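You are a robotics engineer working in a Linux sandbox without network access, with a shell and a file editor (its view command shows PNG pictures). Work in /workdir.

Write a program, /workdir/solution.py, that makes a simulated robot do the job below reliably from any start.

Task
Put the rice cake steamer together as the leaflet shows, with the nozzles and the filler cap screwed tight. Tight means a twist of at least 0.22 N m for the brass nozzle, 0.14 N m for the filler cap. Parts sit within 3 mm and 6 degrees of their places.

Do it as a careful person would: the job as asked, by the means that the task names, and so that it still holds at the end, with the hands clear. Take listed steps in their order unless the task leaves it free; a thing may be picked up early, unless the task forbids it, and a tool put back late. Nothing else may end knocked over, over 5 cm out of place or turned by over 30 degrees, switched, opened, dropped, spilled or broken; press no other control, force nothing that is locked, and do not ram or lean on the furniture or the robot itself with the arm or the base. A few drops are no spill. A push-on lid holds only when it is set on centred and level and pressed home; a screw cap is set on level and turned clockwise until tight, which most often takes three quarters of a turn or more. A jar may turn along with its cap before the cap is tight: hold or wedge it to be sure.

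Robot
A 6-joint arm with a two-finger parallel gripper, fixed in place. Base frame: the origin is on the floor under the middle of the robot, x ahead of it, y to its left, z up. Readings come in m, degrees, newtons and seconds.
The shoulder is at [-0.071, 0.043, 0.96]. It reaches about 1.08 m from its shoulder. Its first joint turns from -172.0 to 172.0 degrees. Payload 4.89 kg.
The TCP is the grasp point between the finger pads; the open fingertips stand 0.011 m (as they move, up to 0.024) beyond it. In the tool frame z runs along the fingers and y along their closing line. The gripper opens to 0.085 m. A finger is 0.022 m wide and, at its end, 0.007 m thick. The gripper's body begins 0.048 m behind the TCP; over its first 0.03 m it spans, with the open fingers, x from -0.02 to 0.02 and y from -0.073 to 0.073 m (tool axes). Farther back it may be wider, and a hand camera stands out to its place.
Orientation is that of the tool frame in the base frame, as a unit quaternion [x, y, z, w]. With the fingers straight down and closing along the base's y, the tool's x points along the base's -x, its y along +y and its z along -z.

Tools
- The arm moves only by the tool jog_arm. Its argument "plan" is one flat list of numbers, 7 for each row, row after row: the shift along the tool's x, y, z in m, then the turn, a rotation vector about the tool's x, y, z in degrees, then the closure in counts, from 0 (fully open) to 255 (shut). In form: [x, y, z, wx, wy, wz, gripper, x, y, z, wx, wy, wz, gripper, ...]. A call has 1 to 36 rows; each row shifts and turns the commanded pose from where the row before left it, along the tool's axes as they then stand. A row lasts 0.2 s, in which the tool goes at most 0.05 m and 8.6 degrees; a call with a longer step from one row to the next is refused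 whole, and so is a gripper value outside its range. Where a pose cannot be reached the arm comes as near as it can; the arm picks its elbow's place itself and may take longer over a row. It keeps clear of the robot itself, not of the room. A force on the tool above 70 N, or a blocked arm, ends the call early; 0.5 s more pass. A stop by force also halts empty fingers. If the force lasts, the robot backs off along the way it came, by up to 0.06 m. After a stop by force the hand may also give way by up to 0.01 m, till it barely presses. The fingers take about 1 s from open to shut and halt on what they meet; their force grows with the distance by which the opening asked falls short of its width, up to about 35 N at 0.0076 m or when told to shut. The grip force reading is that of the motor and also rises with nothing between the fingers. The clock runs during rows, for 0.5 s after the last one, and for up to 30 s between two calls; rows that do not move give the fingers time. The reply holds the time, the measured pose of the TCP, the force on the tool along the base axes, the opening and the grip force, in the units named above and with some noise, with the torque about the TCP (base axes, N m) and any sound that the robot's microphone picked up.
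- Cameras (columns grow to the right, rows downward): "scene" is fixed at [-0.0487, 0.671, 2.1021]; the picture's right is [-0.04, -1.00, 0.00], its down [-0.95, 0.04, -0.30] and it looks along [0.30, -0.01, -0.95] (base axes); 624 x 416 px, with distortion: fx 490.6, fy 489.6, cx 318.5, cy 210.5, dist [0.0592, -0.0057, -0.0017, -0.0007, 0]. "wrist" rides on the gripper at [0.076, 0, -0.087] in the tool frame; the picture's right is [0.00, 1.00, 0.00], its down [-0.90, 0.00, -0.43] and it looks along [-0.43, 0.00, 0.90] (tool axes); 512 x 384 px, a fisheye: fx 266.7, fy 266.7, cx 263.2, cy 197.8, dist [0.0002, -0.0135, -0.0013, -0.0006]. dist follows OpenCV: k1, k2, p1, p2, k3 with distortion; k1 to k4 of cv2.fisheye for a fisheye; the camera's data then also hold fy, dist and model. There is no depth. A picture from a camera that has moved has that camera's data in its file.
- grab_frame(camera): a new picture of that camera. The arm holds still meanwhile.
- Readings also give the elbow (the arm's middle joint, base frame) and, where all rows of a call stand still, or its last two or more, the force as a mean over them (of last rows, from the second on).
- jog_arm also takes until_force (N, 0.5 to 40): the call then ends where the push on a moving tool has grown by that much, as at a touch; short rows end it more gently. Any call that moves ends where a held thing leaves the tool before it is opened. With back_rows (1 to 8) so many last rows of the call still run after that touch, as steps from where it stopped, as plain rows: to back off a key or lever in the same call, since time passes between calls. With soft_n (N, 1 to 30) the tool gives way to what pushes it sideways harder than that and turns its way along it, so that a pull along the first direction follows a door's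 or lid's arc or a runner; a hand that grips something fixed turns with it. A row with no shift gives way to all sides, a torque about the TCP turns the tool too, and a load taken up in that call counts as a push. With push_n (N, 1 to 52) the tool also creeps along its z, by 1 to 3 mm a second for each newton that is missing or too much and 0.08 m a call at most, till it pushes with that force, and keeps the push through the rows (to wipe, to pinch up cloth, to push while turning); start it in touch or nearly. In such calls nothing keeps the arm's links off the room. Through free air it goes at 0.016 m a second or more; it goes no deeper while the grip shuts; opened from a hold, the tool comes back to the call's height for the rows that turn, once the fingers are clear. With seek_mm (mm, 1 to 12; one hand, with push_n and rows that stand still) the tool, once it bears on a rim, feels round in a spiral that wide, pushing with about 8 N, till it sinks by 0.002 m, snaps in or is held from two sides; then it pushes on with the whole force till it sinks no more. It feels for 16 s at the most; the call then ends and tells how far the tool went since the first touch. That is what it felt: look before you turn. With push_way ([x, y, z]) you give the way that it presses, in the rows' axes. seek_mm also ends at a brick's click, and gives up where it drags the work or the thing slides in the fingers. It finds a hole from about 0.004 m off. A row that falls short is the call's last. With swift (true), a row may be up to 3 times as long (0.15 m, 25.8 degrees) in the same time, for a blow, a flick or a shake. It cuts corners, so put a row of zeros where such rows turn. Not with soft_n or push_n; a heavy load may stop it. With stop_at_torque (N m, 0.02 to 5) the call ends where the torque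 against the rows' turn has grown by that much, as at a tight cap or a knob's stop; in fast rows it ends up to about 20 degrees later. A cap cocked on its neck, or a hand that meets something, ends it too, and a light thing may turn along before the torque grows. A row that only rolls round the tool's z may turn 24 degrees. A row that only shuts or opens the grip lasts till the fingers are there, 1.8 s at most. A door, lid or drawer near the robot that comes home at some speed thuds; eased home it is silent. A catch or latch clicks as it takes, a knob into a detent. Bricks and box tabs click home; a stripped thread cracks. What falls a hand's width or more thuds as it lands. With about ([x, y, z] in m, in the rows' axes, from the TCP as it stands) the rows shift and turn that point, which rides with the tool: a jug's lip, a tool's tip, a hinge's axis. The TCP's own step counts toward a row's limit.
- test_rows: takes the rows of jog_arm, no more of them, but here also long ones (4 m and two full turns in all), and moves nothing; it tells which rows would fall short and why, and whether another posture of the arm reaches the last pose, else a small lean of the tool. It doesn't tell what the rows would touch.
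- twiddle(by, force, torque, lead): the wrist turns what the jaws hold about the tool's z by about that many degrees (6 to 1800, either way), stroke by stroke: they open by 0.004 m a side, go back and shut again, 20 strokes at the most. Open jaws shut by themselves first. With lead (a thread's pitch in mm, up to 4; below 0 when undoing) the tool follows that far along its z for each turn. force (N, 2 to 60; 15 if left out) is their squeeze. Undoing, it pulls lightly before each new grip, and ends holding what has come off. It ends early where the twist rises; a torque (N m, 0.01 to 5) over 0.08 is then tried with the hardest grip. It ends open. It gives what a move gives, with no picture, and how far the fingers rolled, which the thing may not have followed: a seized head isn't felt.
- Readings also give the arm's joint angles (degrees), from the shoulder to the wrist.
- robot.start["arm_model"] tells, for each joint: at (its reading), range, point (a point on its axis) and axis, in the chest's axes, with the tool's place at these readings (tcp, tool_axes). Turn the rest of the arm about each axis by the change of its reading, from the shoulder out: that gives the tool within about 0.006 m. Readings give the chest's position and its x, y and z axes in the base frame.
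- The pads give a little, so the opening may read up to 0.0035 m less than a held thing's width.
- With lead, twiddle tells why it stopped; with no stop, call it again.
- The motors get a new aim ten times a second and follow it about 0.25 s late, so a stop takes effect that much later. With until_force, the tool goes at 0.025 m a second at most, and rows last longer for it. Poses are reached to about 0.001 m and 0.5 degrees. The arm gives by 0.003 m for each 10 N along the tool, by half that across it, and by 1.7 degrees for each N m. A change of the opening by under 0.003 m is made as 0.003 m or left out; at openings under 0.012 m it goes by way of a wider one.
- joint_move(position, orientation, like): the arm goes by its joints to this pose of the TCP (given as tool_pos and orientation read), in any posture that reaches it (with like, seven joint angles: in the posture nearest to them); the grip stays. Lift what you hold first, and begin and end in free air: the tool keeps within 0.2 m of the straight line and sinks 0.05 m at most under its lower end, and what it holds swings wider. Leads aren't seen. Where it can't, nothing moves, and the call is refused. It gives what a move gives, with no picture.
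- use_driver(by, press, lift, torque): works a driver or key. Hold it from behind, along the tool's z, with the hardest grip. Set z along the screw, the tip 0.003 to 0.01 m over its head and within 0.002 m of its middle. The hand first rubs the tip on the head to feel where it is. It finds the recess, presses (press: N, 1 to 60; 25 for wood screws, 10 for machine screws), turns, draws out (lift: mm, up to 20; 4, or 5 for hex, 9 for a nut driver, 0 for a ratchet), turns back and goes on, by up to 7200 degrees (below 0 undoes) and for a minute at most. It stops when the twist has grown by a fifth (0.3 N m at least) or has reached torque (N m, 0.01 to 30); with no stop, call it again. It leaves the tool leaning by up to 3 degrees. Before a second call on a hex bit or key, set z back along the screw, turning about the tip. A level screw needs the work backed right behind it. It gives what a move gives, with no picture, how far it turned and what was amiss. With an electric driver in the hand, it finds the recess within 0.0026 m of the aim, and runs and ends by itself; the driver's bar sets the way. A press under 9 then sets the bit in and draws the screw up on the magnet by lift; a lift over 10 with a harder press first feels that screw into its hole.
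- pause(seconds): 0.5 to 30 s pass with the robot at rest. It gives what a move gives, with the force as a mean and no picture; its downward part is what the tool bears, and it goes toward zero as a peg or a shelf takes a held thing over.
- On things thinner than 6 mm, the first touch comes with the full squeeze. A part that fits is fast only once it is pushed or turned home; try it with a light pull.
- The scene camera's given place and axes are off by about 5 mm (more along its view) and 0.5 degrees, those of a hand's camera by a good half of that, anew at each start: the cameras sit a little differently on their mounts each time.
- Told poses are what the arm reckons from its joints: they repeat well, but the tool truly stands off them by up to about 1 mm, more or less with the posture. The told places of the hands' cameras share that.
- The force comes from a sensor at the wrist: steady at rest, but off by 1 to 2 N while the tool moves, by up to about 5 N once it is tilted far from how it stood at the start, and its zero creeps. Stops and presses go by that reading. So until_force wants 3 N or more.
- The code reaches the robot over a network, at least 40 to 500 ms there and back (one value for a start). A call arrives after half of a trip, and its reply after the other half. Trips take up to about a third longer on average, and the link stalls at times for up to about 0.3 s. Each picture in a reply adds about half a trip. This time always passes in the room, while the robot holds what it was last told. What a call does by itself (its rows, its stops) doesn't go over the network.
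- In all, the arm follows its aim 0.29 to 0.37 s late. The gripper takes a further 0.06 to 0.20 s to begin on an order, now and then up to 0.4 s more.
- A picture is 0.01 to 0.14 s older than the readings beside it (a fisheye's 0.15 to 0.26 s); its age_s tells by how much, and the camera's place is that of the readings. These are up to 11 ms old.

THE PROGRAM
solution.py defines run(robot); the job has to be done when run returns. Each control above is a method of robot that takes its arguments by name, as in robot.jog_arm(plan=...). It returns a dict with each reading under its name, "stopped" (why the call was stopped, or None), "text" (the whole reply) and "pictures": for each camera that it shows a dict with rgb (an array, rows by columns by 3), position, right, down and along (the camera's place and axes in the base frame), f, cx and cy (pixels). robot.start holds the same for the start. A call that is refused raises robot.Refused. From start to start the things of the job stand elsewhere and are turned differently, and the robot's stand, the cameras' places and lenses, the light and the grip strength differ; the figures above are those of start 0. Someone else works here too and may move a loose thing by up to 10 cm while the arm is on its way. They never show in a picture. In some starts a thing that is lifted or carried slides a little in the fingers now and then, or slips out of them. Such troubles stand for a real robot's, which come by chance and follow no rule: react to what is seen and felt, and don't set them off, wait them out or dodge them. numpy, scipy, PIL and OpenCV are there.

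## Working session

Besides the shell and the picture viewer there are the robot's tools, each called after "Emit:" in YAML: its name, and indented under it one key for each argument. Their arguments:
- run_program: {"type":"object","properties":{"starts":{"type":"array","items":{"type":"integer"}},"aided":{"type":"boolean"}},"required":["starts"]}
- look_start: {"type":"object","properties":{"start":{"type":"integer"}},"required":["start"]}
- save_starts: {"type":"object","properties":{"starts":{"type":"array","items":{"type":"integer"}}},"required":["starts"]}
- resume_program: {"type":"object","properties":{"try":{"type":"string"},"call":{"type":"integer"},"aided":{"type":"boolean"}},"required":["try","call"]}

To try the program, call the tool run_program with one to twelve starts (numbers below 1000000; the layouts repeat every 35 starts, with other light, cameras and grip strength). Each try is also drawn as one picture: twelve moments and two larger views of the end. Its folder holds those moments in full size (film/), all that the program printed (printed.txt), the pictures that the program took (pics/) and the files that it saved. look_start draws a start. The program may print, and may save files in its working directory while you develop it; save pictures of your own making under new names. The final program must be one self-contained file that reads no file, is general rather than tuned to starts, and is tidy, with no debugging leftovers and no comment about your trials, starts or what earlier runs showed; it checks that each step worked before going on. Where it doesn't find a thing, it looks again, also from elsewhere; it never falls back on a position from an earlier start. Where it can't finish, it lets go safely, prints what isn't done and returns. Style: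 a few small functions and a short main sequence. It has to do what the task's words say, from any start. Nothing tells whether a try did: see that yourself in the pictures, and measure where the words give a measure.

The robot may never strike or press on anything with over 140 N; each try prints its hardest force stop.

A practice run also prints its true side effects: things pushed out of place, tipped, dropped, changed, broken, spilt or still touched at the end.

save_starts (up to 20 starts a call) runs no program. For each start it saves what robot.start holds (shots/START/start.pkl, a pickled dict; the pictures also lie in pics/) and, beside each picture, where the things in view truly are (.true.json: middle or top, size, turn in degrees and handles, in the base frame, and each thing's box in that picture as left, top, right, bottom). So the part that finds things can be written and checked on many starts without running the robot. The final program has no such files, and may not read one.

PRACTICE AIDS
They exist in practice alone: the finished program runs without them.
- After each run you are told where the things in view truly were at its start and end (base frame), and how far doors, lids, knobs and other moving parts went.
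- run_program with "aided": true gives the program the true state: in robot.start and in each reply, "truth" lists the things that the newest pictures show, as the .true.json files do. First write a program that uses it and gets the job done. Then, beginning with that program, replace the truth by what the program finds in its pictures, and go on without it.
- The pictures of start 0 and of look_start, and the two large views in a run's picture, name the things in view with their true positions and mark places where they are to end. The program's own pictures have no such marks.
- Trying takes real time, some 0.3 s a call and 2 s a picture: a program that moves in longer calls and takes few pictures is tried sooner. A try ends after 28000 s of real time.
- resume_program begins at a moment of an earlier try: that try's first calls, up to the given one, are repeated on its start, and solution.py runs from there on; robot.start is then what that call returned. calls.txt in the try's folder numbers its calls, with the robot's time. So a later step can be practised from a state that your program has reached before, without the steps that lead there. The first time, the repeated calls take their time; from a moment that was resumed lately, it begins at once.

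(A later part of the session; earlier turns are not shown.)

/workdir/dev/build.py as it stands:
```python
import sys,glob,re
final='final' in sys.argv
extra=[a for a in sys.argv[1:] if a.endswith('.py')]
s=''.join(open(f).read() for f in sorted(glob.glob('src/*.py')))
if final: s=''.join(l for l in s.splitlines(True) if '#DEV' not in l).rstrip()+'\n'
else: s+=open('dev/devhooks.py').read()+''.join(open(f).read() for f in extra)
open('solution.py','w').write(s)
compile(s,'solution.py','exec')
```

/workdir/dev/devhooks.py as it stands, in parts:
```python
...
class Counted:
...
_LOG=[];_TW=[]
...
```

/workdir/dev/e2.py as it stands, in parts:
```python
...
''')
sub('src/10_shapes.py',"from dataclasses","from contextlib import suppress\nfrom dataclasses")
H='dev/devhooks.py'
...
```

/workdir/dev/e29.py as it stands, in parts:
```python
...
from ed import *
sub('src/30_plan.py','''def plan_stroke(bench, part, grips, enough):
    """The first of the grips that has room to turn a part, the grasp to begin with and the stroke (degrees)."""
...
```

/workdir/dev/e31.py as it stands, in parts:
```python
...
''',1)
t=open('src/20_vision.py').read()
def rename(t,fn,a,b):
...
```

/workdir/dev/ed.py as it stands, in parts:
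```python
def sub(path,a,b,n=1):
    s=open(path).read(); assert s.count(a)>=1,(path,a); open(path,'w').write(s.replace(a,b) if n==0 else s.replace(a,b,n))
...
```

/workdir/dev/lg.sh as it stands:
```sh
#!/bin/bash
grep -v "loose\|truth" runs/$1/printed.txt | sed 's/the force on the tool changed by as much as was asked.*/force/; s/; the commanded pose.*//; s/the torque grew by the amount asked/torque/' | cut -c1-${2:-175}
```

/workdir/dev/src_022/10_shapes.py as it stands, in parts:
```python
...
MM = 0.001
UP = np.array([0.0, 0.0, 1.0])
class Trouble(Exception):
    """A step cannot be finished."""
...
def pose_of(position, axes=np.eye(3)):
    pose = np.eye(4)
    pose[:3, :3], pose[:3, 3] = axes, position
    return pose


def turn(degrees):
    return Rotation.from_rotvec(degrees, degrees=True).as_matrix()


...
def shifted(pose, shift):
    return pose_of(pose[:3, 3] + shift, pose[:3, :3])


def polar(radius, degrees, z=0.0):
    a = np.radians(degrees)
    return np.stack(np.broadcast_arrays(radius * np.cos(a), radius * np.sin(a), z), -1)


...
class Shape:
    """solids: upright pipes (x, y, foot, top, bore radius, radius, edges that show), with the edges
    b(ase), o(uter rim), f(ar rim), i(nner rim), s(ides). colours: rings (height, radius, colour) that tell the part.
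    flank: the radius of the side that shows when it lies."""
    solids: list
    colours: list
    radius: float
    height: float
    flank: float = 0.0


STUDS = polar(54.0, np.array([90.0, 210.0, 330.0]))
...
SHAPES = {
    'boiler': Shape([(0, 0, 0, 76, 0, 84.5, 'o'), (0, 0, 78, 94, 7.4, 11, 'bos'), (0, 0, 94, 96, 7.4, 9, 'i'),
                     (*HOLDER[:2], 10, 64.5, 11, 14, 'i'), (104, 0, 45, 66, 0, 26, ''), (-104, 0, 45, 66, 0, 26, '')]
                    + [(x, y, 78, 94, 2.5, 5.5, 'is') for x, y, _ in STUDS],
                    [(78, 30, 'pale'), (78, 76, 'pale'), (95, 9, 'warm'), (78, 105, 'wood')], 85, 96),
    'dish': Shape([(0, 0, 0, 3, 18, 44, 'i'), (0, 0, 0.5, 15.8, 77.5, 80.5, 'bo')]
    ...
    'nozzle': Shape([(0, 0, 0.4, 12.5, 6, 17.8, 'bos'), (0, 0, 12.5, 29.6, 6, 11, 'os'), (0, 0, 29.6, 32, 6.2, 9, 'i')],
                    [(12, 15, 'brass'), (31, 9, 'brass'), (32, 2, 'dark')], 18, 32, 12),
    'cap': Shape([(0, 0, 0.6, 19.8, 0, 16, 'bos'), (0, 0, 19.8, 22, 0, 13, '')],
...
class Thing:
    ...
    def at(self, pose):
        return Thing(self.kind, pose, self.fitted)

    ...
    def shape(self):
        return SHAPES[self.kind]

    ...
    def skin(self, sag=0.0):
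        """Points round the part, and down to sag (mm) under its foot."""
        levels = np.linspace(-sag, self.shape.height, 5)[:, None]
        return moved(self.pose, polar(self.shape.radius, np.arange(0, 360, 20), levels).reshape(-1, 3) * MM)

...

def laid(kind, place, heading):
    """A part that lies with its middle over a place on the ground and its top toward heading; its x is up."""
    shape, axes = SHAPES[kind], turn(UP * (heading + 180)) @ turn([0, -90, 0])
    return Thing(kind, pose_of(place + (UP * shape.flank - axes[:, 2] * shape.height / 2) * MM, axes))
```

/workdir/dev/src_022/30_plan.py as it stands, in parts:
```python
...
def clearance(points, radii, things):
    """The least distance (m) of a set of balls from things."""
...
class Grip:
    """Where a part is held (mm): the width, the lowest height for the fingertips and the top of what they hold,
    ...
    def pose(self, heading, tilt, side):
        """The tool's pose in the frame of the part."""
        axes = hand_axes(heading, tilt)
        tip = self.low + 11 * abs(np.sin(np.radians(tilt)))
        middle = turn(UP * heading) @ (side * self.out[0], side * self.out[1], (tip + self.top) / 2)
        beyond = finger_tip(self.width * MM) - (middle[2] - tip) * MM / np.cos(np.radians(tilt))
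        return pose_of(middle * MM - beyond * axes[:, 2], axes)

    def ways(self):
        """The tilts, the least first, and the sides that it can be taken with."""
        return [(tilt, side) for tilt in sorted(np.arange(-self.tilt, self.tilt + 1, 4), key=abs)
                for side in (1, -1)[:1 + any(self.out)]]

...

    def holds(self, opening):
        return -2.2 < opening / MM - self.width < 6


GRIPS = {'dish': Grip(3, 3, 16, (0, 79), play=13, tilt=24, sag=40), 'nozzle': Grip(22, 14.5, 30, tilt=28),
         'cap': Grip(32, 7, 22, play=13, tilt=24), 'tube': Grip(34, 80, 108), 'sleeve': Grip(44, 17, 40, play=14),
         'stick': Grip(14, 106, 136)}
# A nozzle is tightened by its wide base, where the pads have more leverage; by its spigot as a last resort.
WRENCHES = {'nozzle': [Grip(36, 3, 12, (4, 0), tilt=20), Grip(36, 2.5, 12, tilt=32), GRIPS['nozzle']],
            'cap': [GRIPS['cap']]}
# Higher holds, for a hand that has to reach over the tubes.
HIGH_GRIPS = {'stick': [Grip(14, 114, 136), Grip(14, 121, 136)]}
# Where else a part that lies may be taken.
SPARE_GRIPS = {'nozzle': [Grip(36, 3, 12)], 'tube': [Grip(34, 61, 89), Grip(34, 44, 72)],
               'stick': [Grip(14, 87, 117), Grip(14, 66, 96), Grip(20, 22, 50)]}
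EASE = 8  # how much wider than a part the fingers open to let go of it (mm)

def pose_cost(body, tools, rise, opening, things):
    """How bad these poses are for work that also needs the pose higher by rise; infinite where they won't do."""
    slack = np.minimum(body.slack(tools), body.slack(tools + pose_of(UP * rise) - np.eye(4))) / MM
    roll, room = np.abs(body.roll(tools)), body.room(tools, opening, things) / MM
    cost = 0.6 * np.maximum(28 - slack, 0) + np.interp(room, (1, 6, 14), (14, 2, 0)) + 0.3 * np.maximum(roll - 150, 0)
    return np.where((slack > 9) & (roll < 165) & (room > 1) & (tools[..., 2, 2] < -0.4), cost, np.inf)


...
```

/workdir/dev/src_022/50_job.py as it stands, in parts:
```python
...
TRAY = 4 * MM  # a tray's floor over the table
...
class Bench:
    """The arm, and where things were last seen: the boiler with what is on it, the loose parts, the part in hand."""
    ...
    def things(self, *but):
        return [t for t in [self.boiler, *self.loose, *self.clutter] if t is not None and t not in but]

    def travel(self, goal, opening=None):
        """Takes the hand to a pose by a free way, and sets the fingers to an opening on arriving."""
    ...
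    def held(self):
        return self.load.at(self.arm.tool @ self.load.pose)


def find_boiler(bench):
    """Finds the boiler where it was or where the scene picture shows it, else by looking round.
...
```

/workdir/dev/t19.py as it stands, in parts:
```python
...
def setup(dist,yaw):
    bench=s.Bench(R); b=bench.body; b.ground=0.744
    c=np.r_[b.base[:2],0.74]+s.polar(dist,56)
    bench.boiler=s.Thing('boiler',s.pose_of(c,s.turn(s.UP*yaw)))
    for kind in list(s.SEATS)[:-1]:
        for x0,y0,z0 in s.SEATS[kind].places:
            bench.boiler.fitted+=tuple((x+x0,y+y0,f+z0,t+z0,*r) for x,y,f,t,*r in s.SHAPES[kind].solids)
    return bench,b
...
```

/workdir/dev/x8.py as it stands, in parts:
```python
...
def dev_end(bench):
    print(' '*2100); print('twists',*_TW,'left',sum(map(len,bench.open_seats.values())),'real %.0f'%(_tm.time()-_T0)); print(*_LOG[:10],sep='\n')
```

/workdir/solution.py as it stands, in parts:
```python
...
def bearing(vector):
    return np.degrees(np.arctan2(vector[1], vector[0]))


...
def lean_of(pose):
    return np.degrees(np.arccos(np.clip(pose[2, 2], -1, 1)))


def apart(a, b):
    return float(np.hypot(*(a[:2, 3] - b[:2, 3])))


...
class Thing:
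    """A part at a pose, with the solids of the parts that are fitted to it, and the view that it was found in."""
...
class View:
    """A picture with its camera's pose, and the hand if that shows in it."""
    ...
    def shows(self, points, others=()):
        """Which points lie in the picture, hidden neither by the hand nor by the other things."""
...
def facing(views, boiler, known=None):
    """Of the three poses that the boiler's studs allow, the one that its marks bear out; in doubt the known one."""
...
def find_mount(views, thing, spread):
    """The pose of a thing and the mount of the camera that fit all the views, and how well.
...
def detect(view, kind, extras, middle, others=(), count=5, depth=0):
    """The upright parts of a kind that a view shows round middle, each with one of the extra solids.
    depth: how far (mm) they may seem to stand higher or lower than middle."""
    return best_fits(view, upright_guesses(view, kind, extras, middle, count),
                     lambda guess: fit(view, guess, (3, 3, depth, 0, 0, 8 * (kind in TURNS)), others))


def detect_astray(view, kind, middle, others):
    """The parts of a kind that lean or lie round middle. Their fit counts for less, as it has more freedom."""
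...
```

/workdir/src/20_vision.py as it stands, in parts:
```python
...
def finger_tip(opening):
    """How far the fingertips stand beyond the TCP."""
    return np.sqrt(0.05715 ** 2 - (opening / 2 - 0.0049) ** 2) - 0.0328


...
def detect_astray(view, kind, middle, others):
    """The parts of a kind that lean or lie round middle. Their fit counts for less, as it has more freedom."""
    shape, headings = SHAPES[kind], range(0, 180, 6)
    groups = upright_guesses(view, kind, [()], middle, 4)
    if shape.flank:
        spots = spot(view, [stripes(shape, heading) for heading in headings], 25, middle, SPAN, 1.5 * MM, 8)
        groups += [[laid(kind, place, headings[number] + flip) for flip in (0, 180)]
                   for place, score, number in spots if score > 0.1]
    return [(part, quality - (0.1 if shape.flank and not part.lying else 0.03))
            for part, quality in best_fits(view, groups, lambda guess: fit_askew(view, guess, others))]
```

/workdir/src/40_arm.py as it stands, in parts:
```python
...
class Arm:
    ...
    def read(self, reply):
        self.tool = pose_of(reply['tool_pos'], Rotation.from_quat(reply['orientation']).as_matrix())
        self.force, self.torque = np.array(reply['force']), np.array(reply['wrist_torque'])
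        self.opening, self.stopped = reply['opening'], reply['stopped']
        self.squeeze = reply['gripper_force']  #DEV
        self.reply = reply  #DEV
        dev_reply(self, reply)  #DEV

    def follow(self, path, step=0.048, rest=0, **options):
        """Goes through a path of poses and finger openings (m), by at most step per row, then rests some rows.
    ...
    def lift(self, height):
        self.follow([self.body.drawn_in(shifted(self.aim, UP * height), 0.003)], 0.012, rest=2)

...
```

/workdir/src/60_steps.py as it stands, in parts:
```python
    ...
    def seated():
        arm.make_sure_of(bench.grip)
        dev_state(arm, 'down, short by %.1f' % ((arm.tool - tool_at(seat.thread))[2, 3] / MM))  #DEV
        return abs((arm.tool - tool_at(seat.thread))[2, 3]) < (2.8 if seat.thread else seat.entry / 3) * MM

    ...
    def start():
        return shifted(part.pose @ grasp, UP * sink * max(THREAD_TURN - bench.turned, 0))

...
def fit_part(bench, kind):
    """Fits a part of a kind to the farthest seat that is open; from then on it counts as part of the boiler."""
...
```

```bash
cd /workdir; cat > dev/e32.py <<'EOF'
import sys; sys.path.insert(0,'dev')
from ed import *
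sub('src/30_plan.py','''    def holds(self, opening):
        return -2.2 < opening / MM - self.width < 6

''','''    def holds(self, opening):
        return -2.2 < opening / MM - self.width < 6


class EndGrip(Grip):
    """A hold on the two ends of a short part that lies, for where there is no room beside it."""

    def choices(self, part):
        def grasp(tilt, side):
            axes = turn(UP * tilt) @ np.array([[0, 0, -1], [side, 0, 0], [0, -side, 0]])
            tip = np.array((11 * abs(np.sin(np.radians(tilt))) + self.low, 0, self.width / 2)) * MM
            return pose_of(tip * (0, 0, 1) + (-tip[0] / np.cos(np.radians(tilt)) - finger_tip(self.width * MM)) * axes[:, 2], axes)

        return [(0.3 * abs(tilt), np.array([grasp(tilt, side)])) for tilt, _ in self.ways() for side in (1, -1)]

''',1)
EOF
python3 dev/e32.py; python3 dev/build.py; cat > dev/t24.py <<'EOF'
import sys; sys.path.insert(0,'dev')
from t19 import *
rng=np.random.default_rng(0)
kind=sys.argv[1]
EG={'nozzle':s.EndGrip(32,-6,0,play=14),'cap':s.EndGrip(22,-8,0),'sleeve':s.EndGrip(40,-12,0)}[kind]
def feas(bench,part,grip):
    th=bench.things(part)
    return min((c+s.pose_cost(bench.body,part.pose@g,0.05,(grip.width+grip.play)*1e-3,th)).min() for c,g in grip.choices(part))<np.inf
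res={}
for gap in (1,10,20,35,50):
  r=[]
  for k in range(40):
    bench,b=setup(rng.uniform(0.72,0.9),rng.uniform(0,360))
    n=len(s.SHAPES['dish'].solids)
    if kind!='sleeve': bench.boiler.fitted=bench.boiler.fitted[:n+6]
    a=56+(rng.uniform(70,150) if kind=='nozzle' else -rng.uniform(70,150)); h=rng.uniform(0,360)
    for d in np.arange(0.095,0.25,0.001):
        part=s.laid(kind,bench.boiler.foot+s.polar(d,a),h)
        if s.clearance(part.skin(),0,[bench.boiler])>gap*1e-3: break
    r.append((any(feas(bench,part,g) for g in [s.GRIPS[kind]]+s.SPARE_GRIPS.get(kind,[])),feas(bench,part,EG)))
  r=np.array(r); print(kind,gap,'old %.2f end %.2f any %.2f'%(*r.mean(0),r.any(1).mean()),flush=True)
EOF
export OMP_NUM_THREADS=1; (python3 dev/t24.py cap > /tmp/a.txt 2>&1; python3 dev/t24.py sleeve >> /tmp/a.txt 2>&1) & python3 dev/t24.py nozzle; wait; cat /tmp/a.txt
```

```text
nozzle 1 old 0.65 end 0.30 any 0.85
nozzle 10 old 0.78 end 0.45 any 0.95
nozzle 20 old 0.80 end 0.70 any 0.97
nozzle 35 old 0.95 end 0.93 any 1.00
nozzle 50 old 1.00 end 1.00 any 1.00
cap 1 old 0.28 end 0.30 any 0.57
cap 10 old 0.55 end 0.45 any 0.90
cap 20 old 0.75 end 0.65 any 1.00
cap 35 old 0.93 end 0.88 any 1.00
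cap 50 old 1.00 end 0.97 any 1.00
sleeve 1 old 0.62 end 0.42 any 0.93
sleeve 10 old 0.68 end 0.57 any 0.95
sleeve 20 old 0.78 end 0.70 any 1.00
sleeve 35 old 1.00 end 0.88 any 1.00
sleeve 50 old 1.00 end 1.00 any 1.00
```

```bash
cd /workdir; cat > dev/t25.py <<'EOF'
import pickle,glob,json,numpy as np,sys,importlib.util,time,re,os
from PIL import Image
sp=importlib.util.spec_from_file_location('s','solution.py'); s=importlib.util.module_from_spec(sp); sys.modules['s']=s; sp.loader.exec_module(s)
np.set_printoptions(suppress=True,precision=1)
CAM=np.eye(4); CAM[:3,:3]=np.array([[0,1,0],[-0.9,0,-0.43],[-0.43,0,0.9]]).T; CAM[:3,:3]=s.Rotation.from_matrix(CAM[:3,:3]).as_matrix(); CAM[:3,3]=(0.076,0,-0.087)
D='runs/023_start28/pics/'
def load(n,mount,op):
    f=D+n+'_wrist.json'; p=json.load(open(f)); p['rgb']=np.array(Image.open(f[:-4]+'png').convert('RGB'))
    v=s.View(p); return s.View(p,mount,v.pose@np.linalg.inv(CAM),op)
if not os.path.exists('dev/c28.pkl'):
    b,q=s.detect(load('003',np.eye(4),.085),'boiler',[()],np.r_[0.516,0.626,0.74],count=3,depth=8)[0]
    views=[load(n,np.eye(4),.085) for n in '007 010 014 017 020'.split()]
    b.pose=s.facing(views,b); b.pose,_,q=s.find_mount(views,b,(5,5,4,0,0,5)); b.pose[2,3]=0.7403
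    b.pose,mount,q=s.find_mount(views,b,(5,5,0.1,0,0,5)); pickle.dump((b.pose,mount),open('dev/c28.pkl','wb'))
pose,mount=pickle.load(open('dev/c28.pkl','rb'))
boiler=s.Thing('boiler',pose,tuple((x,y,f+78,t+78,*r) for x,y,f,t,*r in s.SHAPES['dish'].solids))
def show(t,q): return '(%.0f,%.0f,%.0f L%.0f h%.0f q%.2f)'%(*(t.middle[:3,3]*1000-(410,667,755)),s.lean_of(t.pose),s.bearing(t.pose[:3,2]),q)
if __name__=='__main__':
  for n in sys.argv[1:]:
    v=load(n,mount,0.008 if n in('126','129') else 0.044)
    middle=np.r_[v.pose[:2,3]+0.3*v.pose[:2,2]*(v.pose[2,3]-0.74),0.744]
    F=s.detect(v,'nozzle',[()],middle,[boiler],3)+s.detect_astray(v,'nozzle',middle,[boiler])
    print(n,*[show(t,q)+'v%.2f'%v.shows(t.skin(),[boiler]).mean() for t,q in sorted(F,key=lambda f:-f[1]) if q>0.7 and s.apart(t.middle,boiler.pose)>0.1][:4],flush=True)
EOF
export OMP_NUM_THREADS=1; python3 dev/t25.py 129 187 189 192 195 203 205 208 211 219 > /tmp/a.txt & python3 dev/t25.py 221 223 226 235 240 244 246 248 254 257; wait; cat /tmp/a.txt
```

```text
221 (196,-95,3 L75 h52 q0.74)v0.70 (309,-360,1 L101 h-119 q0.73)v1.00
223 (5,56,-1 L72 h-50 q0.82)v0.60 (-26,26,1 L96 h-137 q0.78)v0.73 (-9,5,1 L81 h141 q0.74)v0.50 (-3,-0,5 L0 h0 q0.73)v0.46
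226 (1,1,-0 L111 h62 q0.95)v1.00 (6,-0,9 L96 h137 q0.73)v1.00
235 (1,1,-0 L111 h63 q0.96)v1.00 (221,51,-4 L92 h-118 q0.89)v0.11 (7,-1,5 L87 h136 q0.71)v0.97
240 (6,-16,2 L87 h44 q0.78)v0.74 (5,-3,-1 L95 h93 q0.77)v0.69
244 (11,-71,1 L93 h119 q0.97)v0.18
246 (190,-105,1 L80 h-122 q0.74)v0.88 (133,-142,2 L95 h126 q0.71)v0.76
248 (1,-17,-2 L78 h-112 q0.83)v0.71 (-25,27,0 L90 h-136 q0.83)v1.00 (2,3,-1 L103 h66 q0.83)v0.72 (-1,3,6 L101 h130 q0.74)v0.83
254 (3,-0,1 L102 h115 q0.75)v0.82
257 (197,-148,-11 L91 h51 q0.89)v0.36 (236,-131,1 L81 h49 q0.81)v0.66 (-13,-5,3 L93 h42 q0.74)v1.00
129 (1,1,3 L70 h57 q0.78)v1.00
187 (237,-130,2 L87 h43 q0.82)v0.66 (10,-9,1 L92 h68 q0.75)v0.84 (222,-141,2 L94 h37 q0.75)v0.67
189 (424,-341,4 L87 h-148 q0.94)v0.31 (424,-339,6 L95 h38 q0.86)v0.31 (325,-374,3 L91 h-149 q0.74)v1.00 (415,-344,8 L4 h-147 q0.72)v0.41
192 (-19,41,-1 L101 h-138 q0.80)v0.72 (-29,33,1 L94 h41 q0.80)v0.60 (-18,-7,4 L89 h151 q0.77)v0.38 (-26,30,5 L0 h0 q0.73)v0.59
195 (37,34,11 L92 h-148 q0.80)v0.36
203 (10,-1,2 L93 h-105 q0.76)v0.93 (67,-133,-3 L94 h132 q0.74)v0.41
205 (416,-350,5 L83 h38 q0.86)v0.33 (427,-361,6 L12 h-148 q0.84)v0.22 (440,-382,7 L12 h-146 q0.79)v0.21 (327,-406,-0 L110 h-111 q0.73)v1.00
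208 (0,-9,-2 L89 h-70 q0.97)v0.18 (-13,7,0 L88 h148 q0.95)v0.23 (-25,36,0 L96 h41 q0.82)v0.69 (-42,19,1 L95 h53 q0.76)v0.78
211 (97,90,3 L91 h-139 q0.76)v0.23
219 (146,-221,5 L86 h171 q0.80)v0.19
```

```bash
cd /workdir; cat > dev/e33.py <<'EOF'
import sys; sys.path.insert(0,'dev')
from ed import *
sub('src/10_shapes.py','''    flank: the radius of the side that shows when it lies."""''','''    flank: the radius of the side that shows when it lies. leans: how far from upright it may then be (degrees)."""''',1)
sub('src/10_shapes.py','''    flank: float = 0.0
''','''    flank: float = 0.0
    leans: tuple = (90,)
''',1)
sub('src/10_shapes.py','''(32, 2, 'dark')], 18, 32, 12),''','''(32, 2, 'dark')], 18, 32, 12, (90, 111)),''',1)
sub('src/10_shapes.py','''def laid(kind, place, heading):''','''def laid(kind, place, heading, lean=90):''',1)
sub('src/10_shapes.py','''turn(UP * (heading + 180)) @ turn([0, -90, 0])''','''turn(UP * (heading + 180)) @ turn([0, -lean, 0])''',1)
sub('src/20_vision.py','''        groups += [[laid(kind, place, headings[number] + flip) for flip in (0, 180)]
''','''        groups += [[laid(kind, place, headings[number] + flip, lean) for flip in (0, 180) for lean in shape.leans]
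''',1)
EOF
python3 dev/e33.py; python3 dev/build.py; export OMP_NUM_THREADS=1; time python3 dev/t25.py 129 187 192 195 203 208 211 > /tmp/a.txt & python3 dev/t25.py 126 200 223 226 235 240 248 254 257; wait; cat /tmp/a.txt
```

```text
126 (0,-0,-1 L110 h62 q0.94)v0.86 (0,-1,2 L110 h62 q0.91)v0.86
200 (1,-0,2 L110 h63 q0.92)v0.87
223 (5,56,-1 L72 h-50 q0.82)v0.60 (-26,27,3 L101 h-134 q0.81)v0.70 (-9,5,1 L81 h141 q0.74)v0.50 (-3,-0,5 L0 h0 q0.73)v0.46
226 (1,1,-0 L111 h61 q0.95)v1.00 (6,-0,9 L96 h137 q0.73)v1.00
235 (1,1,-0 L111 h63 q0.96)v1.00 (221,51,-4 L92 h-118 q0.89)v0.11 (7,-1,5 L87 h136 q0.71)v0.97
240 (16,-87,1 L116 h111 q0.97)v0.13 (6,-16,2 L87 h44 q0.78)v0.74 (1,-7,1 L111 h-76 q0.78)v0.82
248 (1,1,1 L110 h62 q0.91)v0.73 (1,-17,-2 L78 h-112 q0.83)v0.71 (-25,27,0 L90 h-136 q0.83)v1.00 (-1,3,6 L101 h130 q0.74)v0.83
254 (17,-87,1 L113 h111 q0.90)v0.12 (3,-0,0 L104 h115 q0.78)v0.81
257 (0,1,1 L111 h62 q0.93)v1.00 (197,-148,-11 L91 h51 q0.89)v0.36 (235,-123,-2 L105 h-129 q0.82)v0.51 (8,-9,2 L102 h-94 q0.71)v0.89
129 (0,0,1 L110 h61 q0.92)v1.00 (10,-8,5 L118 h-103 q0.77)v0.79 (224,-148,4 L122 h-40 q0.73)v0.27
187 (0,0,0 L112 h62 q0.95)v1.00 (237,-130,2 L87 h43 q0.82)v0.66 (210,-154,0 L105 h-127 q0.78)v0.69
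192 (-29,33,1 L94 h40 q0.82)v0.59 (-19,41,-1 L101 h-138 q0.80)v0.72 (-18,-7,4 L89 h151 q0.77)v0.38 (-26,30,5 L0 h0 q0.73)v0.59
195 (37,34,11 L92 h-148 q0.80)v0.36 (2,-7,1 L130 h12 q0.73)v0.99
203 (1,0,-2 L111 h61 q0.86)v1.00 (67,-133,-3 L94 h132 q0.74)v0.41
208 (0,-9,-2 L89 h-70 q0.97)v0.18 (-13,7,0 L88 h148 q0.95)v0.23 (-31,32,1 L104 h-132 q0.85)v0.63 (-42,19,1 L95 h53 q0.76)v0.78
211 (97,90,4 L112 h-134 q0.88)v0.24 (114,132,-6 L98 h132 q0.79)v0.60 (-9,-5,3 L117 h67 q0.72)v1.00
real	1m7.263s
user	1m6.636s
sys	0m0.132s
```

```bash
cd /workdir; cat > dev/e34.py <<'EOF'
import sys; sys.path.insert(0,'dev')
from ed import *
t=open('src/30_plan.py').read()
i=t.index('    def choices(self, part):\n        def grasp(tilt, side):'); j=t.index("\n\nGRIPS = {")
t=t[:i]+'''    def choices(self, part):
        ground = pose_of(np.array((-part.shape.flank, 0, self.width / 2)) * MM, turn([0, 90, 0]))
        return [(0.3 * abs(tilt), np.array([ground @ self.pose(heading, tilt, side)]))
                for tilt, side in self.ways() for heading in (90, -90)]
'''+t[j:]
open('src/30_plan.py','w').write(t)
sub('src/30_plan.py','''SPARE_GRIPS = {'nozzle': [Grip(36, 3, 12)], 'tube': [Grip(34, 61, 89), Grip(34, 44, 72)],
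''','''SPARE_GRIPS = {'nozzle': [Grip(36, 3, 12), EndGrip(32, 2, 24, play=14)], 'cap': [EndGrip(22, 3, 30, play=14)],
               'tube': [Grip(34, 61, 89), Grip(34, 44, 72)], 'sleeve': [EndGrip(40, 14, 44, play=14)],
''',1)
EOF
python3 dev/e34.py; sed -n '/^class EndGrip/,/^EASE/p' src/30_plan.py; python3 dev/build.py
sed -i "s/^EG=.*/EG=s.SPARE_GRIPS[kind][-1]/; s/+s.SPARE_GRIPS.get(kind,\[\]))/+s.SPARE_GRIPS.get(kind,[])[:-1])/; s/for gap in (1,10,20,35,50)/for gap in (1,10,20)/" dev/t24.py
export OMP_NUM_THREADS=1; (python3 dev/t24.py cap > /tmp/a.txt 2>&1; python3 dev/t24.py sleeve >> /tmp/a.txt 2>&1) & python3 dev/t24.py nozzle; wait; cat /tmp/a.txt; cat dev/x5.py | head -20; grep -l dev_load dev/x*.py
```

```text
class EndGrip(Grip):
    """A hold on the two ends of a short part that lies, for where there is no room beside it."""

    def choices(self, part):
        ground = pose_of(np.array((-part.shape.flank, 0, self.width / 2)) * MM, turn([0, 90, 0]))
        return [(0.3 * abs(tilt), np.array([ground @ self.pose(heading, tilt, side)]))
                for tilt, side in self.ways() for heading in (90, -90)]


GRIPS = {'dish': Grip(3, 3, 16, (0, 79), play=13, tilt=24, sag=40), 'nozzle': Grip(22, 14.5, 30, tilt=28),
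         'cap': Grip(32, 7, 22, play=13, tilt=24), 'tube': Grip(34, 80, 108), 'sleeve': Grip(44, 17, 40, play=14),
         'stick': Grip(14, 106, 136)}
# A nozzle is tightened by its wide base, where the pads have more leverage; by its spigot as a last resort.
WRENCHES = {'nozzle': [Grip(36, 3, 12, (4, 0), tilt=20), Grip(36, 2.5, 12, tilt=32), GRIPS['nozzle']],
            'cap': [GRIPS['cap']]}
# Higher holds, for a hand that has to reach over the tubes.
HIGH_GRIPS = {'stick': [Grip(14, 114, 136), Grip(14, 121, 136)]}
# Where else a part that lies may be taken.
SPARE_GRIPS = {'nozzle': [Grip(36, 3, 12), EndGrip(32, 2, 24, play=14)], 'cap': [EndGrip(22, 3, 30, play=14)],
               'tube': [Grip(34, 61, 89), Grip(34, 44, 72)], 'sleeve': [EndGrip(40, 14, 44, play=14)],
               'stick': [Grip(14, 87, 117), Grip(14, 66, 96), Grip(20, 22, 50)]}
EASE = 8  # how much wider than a part the fingers open to let go of it (mm)
nozzle 1 old 0.65 end 0.23 any 0.85
nozzle 10 old 0.78 end 0.42 any 0.95
nozzle 20 old 0.80 end 0.70 any 0.97
cap 1 old 0.28 end 0.25 any 0.53
cap 10 old 0.55 end 0.40 any 0.88
cap 20 old 0.75 end 0.62 any 1.00
sleeve 1 old 0.62 end 0.30 any 0.88
sleeve 10 old 0.68 end 0.53 any 0.95
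sleeve 20 old 0.78 end 0.70 any 1.00
_rng=np.random.default_rng()
def dev_offset(bench):
    if OFFSET[0]:
        d=polar(OFFSET[0]*MM,_rng.uniform(0,360)); OFFSET[0]=0
        print('   OFFSET',d/MM); bench.boiler.pose=shifted(bench.boiler.pose,d)
def dev_order(bench):
    for kind,o in (('dish',2.5),('nozzle',2.5),('cap',2),('tube',2.5),('sleeve',2.5),('stick',2.5)):
        OFFSET[0]=o
        fit_part(bench,kind)
    return True
dev/x2.py
dev/x3.py
```

Emit:
save_starts:
  starts: [28]

```text
shots/28: start.pkl, pics/000_scene.true.json, pics/000_wrist.true.json
```

```bash
cd /workdir; cat > dev/x9.py <<'EOF'
def run(robot):
    st=_pk.load(open('/workdir/shots/28/start.pkl','rb')); now=robot.start
    bench=Bench(Counted(robot,97,st)); a=bench.arm
    a.read(now); a.aim=a.tool; a.closure=255*(1-0.008/0.085)
    pose,a.mount=_pk.load(open('/workdir/dev/c28.pkl','rb'))
    bench.boiler=Thing('boiler',pose); bench.body.ground=bench.table+TRAY
    for kind in ('dish','nozzle'):
        seats=bench.open_seats[kind]; seats.sort(key=lambda p: np.linalg.norm(bench.seated(kind,p).foot-bench.body.base))
        x0,y0,z0=seats.pop(); bench.boiler.fitted+=tuple((x+x0,y+y0,f+z0,t+z0,*r) for x,y,f,t,*r in SHAPES[kind].solids)
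    P={'dish':[(334,831)],'nozzle':[(190,800),(235,747),(281,693)],'tube':[(639,432),(685,377),(719,310)],'sleeve':[(572,375),(619,321),(665,266)],'stick':[(782,393)],'cap':[(718,470)]}
    bench.loose=[Thing(k,pose_of(np.r_[p,744]*MM)) for k in P for p in P[k]]
    bench.trays=[ConvexHull(np.vstack([t.skin()[:,:2] for t in g])) for g in (bench.loose[4:],bench.loose[:4])]
    del bench.loose[2]; del bench.loose[0]
    find_boiler(bench)
    try:
        while bench.open_seats['nozzle']: fit_part(bench,'nozzle')
    except Trouble: print('Not done')
    dev_end(bench)
EOF
python3 dev/build.py dev/x9.py
```

```text
(no output)
```

Emit:
resume_program:
  try: "023_start28"
  call: 97
  aided: true

```text
start 28: the program ran to its end; ended at 528 s after 121 calls; force stops 0; side effects: none; picture: runs/025_start28/film.png
truly, at the start (base frame, m): steamer boiler middle [0.516, 0.626, 0.788], turned -155.0 degrees; drip dish middle [0.334, 0.831, 0.752], turned -24.0 degrees; bamboo tube middle [0.639, 0.432, 0.799], turned -50.0 degrees; rattan sleeve middle [0.572, 0.375, 0.764], turned -50.0 degrees; bamboo tube middle [0.685, 0.377, 0.799], turned -10.0 degrees; rattan sleeve middle [0.619, 0.321, 0.764], turned -50.0 degrees; bamboo tube middle [0.719, 0.31, 0.799], turned 85.0 degrees; rattan sleeve middle [0.665, 0.266, 0.764], turned -50.0 degrees; push stick middle [0.782, 0.393, 0.813], turned -50.0 degrees; brass nozzle middle [0.19, 0.8, 0.76], turned -49.0 degrees; brass nozzle middle [0.235, 0.747, 0.76], turned -49.0 degrees; brass nozzle middle [0.281, 0.693, 0.76], turned -49.0 degrees; filler cap middle [0.718, 0.47, 0.755], turned -50.0 degrees; bamboo tube tray middle [0.681, 0.373, 0.752], turned -50.0 degrees
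truly, at the end (base frame, m): steamer boiler middle [0.516, 0.627, 0.788], turned -155.0 degrees; drip dish middle [0.515, 0.629, 0.826], turned -35.0 degrees; bamboo tube middle [0.639, 0.432, 0.799], turned -50.0 degrees; rattan sleeve middle [0.572, 0.375, 0.764], turned -50.0 degrees; bamboo tube middle [0.685, 0.377, 0.799], turned -10.0 degrees; rattan sleeve middle [0.619, 0.321, 0.764], turned -50.0 degrees; bamboo tube middle [0.719, 0.31, 0.799], turned 85.0 degrees; rattan sleeve middle [0.665, 0.266, 0.764], turned -50.0 degrees; push stick middle [0.782, 0.393, 0.813], turned -50.0 degrees; brass nozzle middle [0.537, 0.58, 0.837], turned -93.0 degrees; brass nozzle middle [0.546, 0.673, 0.837], turned -143.0 degrees; brass nozzle middle [0.461, 0.634, 0.837], turned 127.0 degrees; filler cap middle [0.718, 0.47, 0.755], turned -50.0 degrees; drip dish tray middle [0.304, 0.806, 0.747], turned -49.0 degrees; leaflet middle [0.728, 0.81, 0.873], turned -46.0 degrees; bamboo tube tray middle [0.681, 0.373, 0.752], turned -50.0 degrees
.2] T=[ 0.08 -0.13 -0.2 ] w=22.0 sq=44
   wrench 52 tilt 0.0 grip 0
   shut t=523.6 p=[465.4 634.6 846.2] F=[-1.8 -1.2  1.2] T=[ 0.13 -0.2  -0.03] w=36.0 sq=43
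 0.46   idle -0.00 t=524.8 p=[465.4 634.5 846.2] F=[-1.2 -0.7  0.4] T=[-0.05 -0.23  0.46] w=36.0 sq=44
   twist 0.476
The nozzle is tight at 0.48 N m.
== saved nozzle done call 218 t=528 real=1622 cpu=71
                                                                                                                                                                                                                                                                                                                                                                                                                                                                                                                                                                                                                                                                                                                                                                                                                                                                                                                                                                                                                                                                                                                                                                                                                                                                                                                                                                                                                                                                                                                                                                                                                                                                                                                                                                                                                                                                                                                                                                                                                                                                                                                                                                                    
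twists 0.37 0.48 left 8 real 1622
```

```bash
cd /workdir; dev/lg.sh 025_start28 150 | head -24; grep loose runs/025_start28/printed.txt | head -3 | cut -c1-120
```

```text
boiler [0.5159 0.6286 0.7401] 0.8983364105224609
plan nozzle (191,801) cost 3.0 tilt 0 pick slack 114 roll -99 place slack 161 roll -95
   grip low 14.5
    pick nozzle q 0.98 moved [-0.1 -0.5  0.1] turn [0. 0. 0.] lean 0.0 err [0.5 0.2 0.2] tilt 0 [v2]
   shut t=246.8 p=[189.8 800.3 783.2] F=[-1.1  0.4 -0.9] T=[-0.06 -0.15  0.02] w=22.0 sq=44
   0.94/0.94/0.92/0.92/ held nozzle q 0.94 moved [-0.3  0.3  0.3] turn [0. 0. 0.] lean 0.2 err [ 0.2 -0.1  0.6] tilt 0 [v3]
    boiler boiler q 0.91 moved [-0.6  0.1  0. ] turn [ 0.   0.  -0.1] lean 0.0  [v4]
   0.92/0.91/0.95/0.94/ held nozzle q 0.92 moved [ 0.1  0.1 -0.1] turn [ 0. -0.  0.] lean 0.3 err [0.7 0.1 0.6] tilt 0 [v5]
   off [-0.1  0.1 -0.2] [0.1 0.1 0.1]
   t=260.4 stopped in row 10: force
   down, short by 0.3 t=260.4 p=[537.6 579.5 865.4] F=[-0.6 -0.4 -2.1] T=[ 0.03 -0.15  0.02] w=21.7 sq=44
   first turn t=262.4 p=[537.6 579.5 865.2] F=[-0.5  0.7  0. ] T=[-0.11 -0.05  0.06] w=21.7 sq=44
    boiler boiler q 0.88 moved [0.  0.4 0. ] turn [ 0.   0.  -0.1] lean 0.0  [v6]
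    check nozzle q 0.93 moved [ 0.1 -0.4  0.2] turn [-0.1 -0.1  0. ] lean 0.2 err [1.  0.8 0.5] tilt 0 [v7]
   stroke 328 tilt 0.0
   shut t=274.1 p=[538.6 580.2 865.2] F=[ 1.2 -2.   0. ] T=[ 0.01 -0.16  0.02] w=22.0 sq=44
   stroke 328 turned 368 t=277.9 p=[538.3 580.7 863.3] F=[-0.5 -0.6 -0.3] T=[ 0.08 -0.15  0.05] w=22.0 sq=44
   stroke 328 turned 696 t=287.3 p=[538.1 580.6 862. ] F=[ 1.2 -1.4  0. ] T=[-0.08 -0.03  0.06] w=22.0 sq=44
   stroke 328 turned 1024 t=301.4 p=[537.7 579.7 860.9] F=[-2.7 -3.5  0.2] T=[-0.01 -0.19  0.03] w=22.0 sq=44
   t=310.8 stopped in row 13: torque
   stroke 64 turned 1088 t=310.8 p=[537.4 580.1 860.5] F=[-1.6 -0.2  0.8] T=[ 0.07 -0.05 -0.02] w=21.7 sq=44
   wrench 52 tilt 0.0 grip 0
   shut t=325.6 p=[535.  583.1 846.7] F=[-4.1 -2.3  0.2] T=[ 0.15 -0.37  0.  ] w=36.0 sq=44
 0.04 0.11 0.22 0.36   idle 0.01 t=330.4 p=[535.5 583.5 846.5] F=[-4.3 -3.   0.1] T=[ 0.04 -0.51  0.35] w=36.0 sq=44
   loose no(191,801) no(393,705 L106) ca(718,470) tu(639,432) tu(685,377) tu(719,310) sl(572,375) sl(619,321) sl(665,266
   loose no(403,654 L110) ca(718,470) tu(639,432) tu(685,377) tu(719,310) sl(572,375) sl(619,321) sl(665,266) st(782,393
   loose no(291,719 L88) ca(718,470) tu(639,432) tu(685,377) tu(719,310) sl(572,375) sl(619,321) sl(665,266) st(782,393)
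```

```bash
cd /workdir; dev/lg.sh 025_start28 150 | sed -n '26,48p'; ls runs/025_start28/v0{09,1}*.jpg
```

```text
The nozzle is tight at 0.37 N m.
== saved nozzle done call 147 t=334 real=923 cpu=19
plan nozzle (403,654) cost 5.6 tilt -0 pick slack 76 roll 84 place slack 92 roll -9
    pick nozzle q 0.93 moved [ 0.3  0.8 -0.2] turn [-0.  0.  0.] lean 110.5 err [0.4 1.4 1.8] tilt 111 [v9]
    askew nozzle q 0.90 moved [ 0.5  0.2 -1.4] turn [-0.2  0.  -0.2] lean 110.7 err [0.6 0.8 0.6] tilt 111 [v10]
   t=355.6 stopped in row 16: force
   touched 1.9 t=355.6 p=[411.4 673.8 771.7] F=[-1.2  0.   1. ] T=[ 0.06 -0.2   0.11] w=47.3 sq=0
   shut t=358.2 p=[412.1 674.6 773.7] F=[-0.8 -1.3 -0.2] T=[ 0.13 -0.17  0.09] w=31.8 sq=44
   0.89/0.90/0.93/0.96/ held nozzle q 0.89 moved [ 0.7 -0.1 -0.5] turn [-0.1 -0.3  0. ] lean 110.9 err [0.3 0.6 0.3] tilt 111 [v11]
   t=371.2 stopped in row 11: force
   put down [0.2869 0.7103 0.7622] lean 90 off 6.2 t=371.2 p=[271.2 712.  781.9] F=[-0.7 -0.8  0.8] T=[ 0.14 -0.08 -0.01] w=31.8 sq=44
plan nozzle (291,719) cost 0.1 tilt -45 pick slack 156 roll -86 place slack 220 roll -86
    pick nozzle q 0.88 moved [-0.7  0.1 -1.5] turn [-0. -0.  0.] lean 88.3 err [0.8 0.2 0.3] tilt 90 [v13]
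    askew nozzle q 0.90 moved [-0.7 -0.3 -0.8] turn [-0.4 -1.2 -1. ] lean 89.6 err [0.9 0.2 0.7] tilt 90 [v14]
   shut t=408.9 p=[252.  729.7 774.4] F=[ 0.1 -1.   0. ] T=[ 0.04 -0.08  0.17] w=21.7 sq=44
   0.96/0.96/0.95/0.98/ held nozzle q 0.96 moved [-0.2  0.1  0.1] turn [-0.  -0.1  0. ] lean 89.6 err [ 0.7 -0.   0.8] tilt 90 [v15]
   t=420.6 stopped in row 16: force
   put down [0.2726 0.7156 0.7437] lean 0 off -0.3 t=420.6 p=[284.  715.7 783.4] F=[-2.8  1.4  0.8] T=[-0.04 -0.22  0.09] w=21.7 sq=44
plan nozzle (273,717) cost 3.9 tilt 0 pick slack 178 roll -97 place slack 163 roll -147
   grip low 14.5
    pick nozzle q 0.96 moved [-0.4 -0.5  0.1] turn [0. 0. 0.] lean 0.0 err [0.6 0.1 0.2] tilt 0 [v17]
   shut t=452.1 p=[272.3 716.1 783.2] F=[-1.  -0.1 -0.7] T=[ 0.03 -0.15  0.01] w=22.0 sq=44
   0.97/0.97/0.99/0.96/ held nozzle q 0.97 moved [ 0.3  0.1 -0. ] turn [ 0.  -0.1  0. ] lean 0.3 err [1.  0.3 0.5] tilt 0 [v18]
runs/025_start28/v009_pick_nozzle.jpg
runs/025_start28/v010_askew_nozzle.jpg
runs/025_start28/v011_held_nozzle.jpg
runs/025_start28/v012_loose.jpg
runs/025_start28/v013_pick_nozzle.jpg
runs/025_start28/v014_askew_nozzle.jpg
runs/025_start28/v015_held_nozzle.jpg
runs/025_start28/v016_loose.jpg
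runs/025_start28/v017_pick_nozzle.jpg
runs/025_start28/v018_held_nozzle.jpg
runs/025_start28/v019_boiler_boiler.jpg
```

```bash
cd /workdir; cat > dev/x10.py <<'EOF'
_rng=np.random.default_rng()
_DROPS=[]; _FORCE=[False]
def dev_lifted(bench):
    arm,kind=bench.arm,bench.load.kind
    if bench.taken.lying:
        _LOG.append('%s lying %.0f d %.0f %s'%(kind,lean_of(bench.taken.pose),apart(bench.taken.middle,bench.boiler.pose)*1000,type(bench.grip).__name__)); _FORCE[0]=False
    if bench.taken.lying or kind in _DROPS or kind not in ('nozzle','cap','sleeve'): return
    b0=bearing(bench.taken.foot-bench.boiler.foot)
    for _ in range(600):
        a=b0+_rng.uniform(-35,35); h=_rng.uniform(0,360); tilt=_rng.uniform(40,58); z=_rng.uniform(0.025,0.06)
        foot=bench.boiler.foot+polar(_rng.uniform(0.112,0.135),a)
        pose=pose_of(foot+UP*z,turn(polar(tilt,h+90))@turn(UP*_rng.uniform(0,360))@bench.held.pose[:3,:3])
        tool=pose@np.linalg.inv(bench.load.pose)
        if pose_cost(bench.body,tool,0.03,arm.opening+0.02,bench.things())<6 and clearance(bench.load.at(pose).skin(),0,bench.things())>0.004: break
    else: return
    _DROPS.append(kind); _FORCE[0]=_rng.random()<0.6
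    bench.travel(shifted(tool,UP*0.03)); arm.follow([tool],0.015,rest=2)
    arm.follow([min(arm.opening+0.02,0.085)],rest=3)
    arm.lift(0.04); arm.follow([0.0])
    raise Trouble('drill %s'%kind)
_pg=plan_grasp
def plan_grasp(bench, thing, grip, goals, rise):
    if _FORCE[0] and thing.lying and not isinstance(grip,EndGrip) and thing.kind in ('nozzle','cap','sleeve'):
        g=SPARE_GRIPS[thing.kind][-1]
        if any(np.isfinite(pose_cost(bench.body,thing.pose@G,0.05,(g.width+g.play)*MM,bench.things(thing))).any() for c,G in g.choices(thing)): return np.inf,None,None
    return _pg(bench, thing, grip, goals, rise)
def dev_order(bench):
    for kind in ('dish','nozzle','cap','tube','sleeve'):
        try: fit_part(bench,kind)
        except Trouble:
            _LOG.append('FAILED '+kind)
            if kind!='cap': break
    return True
def dev_end(bench):
    print(' '*2400); print('left',sum(map(len,bench.open_seats.values())),'real %.0f'%(_tm.time()-_T0)); print(*[l[:48] for l in _LOG[:16]],sep='\n')
EOF
python3 dev/build.py dev/x10.py
```

```text
(no output)
```

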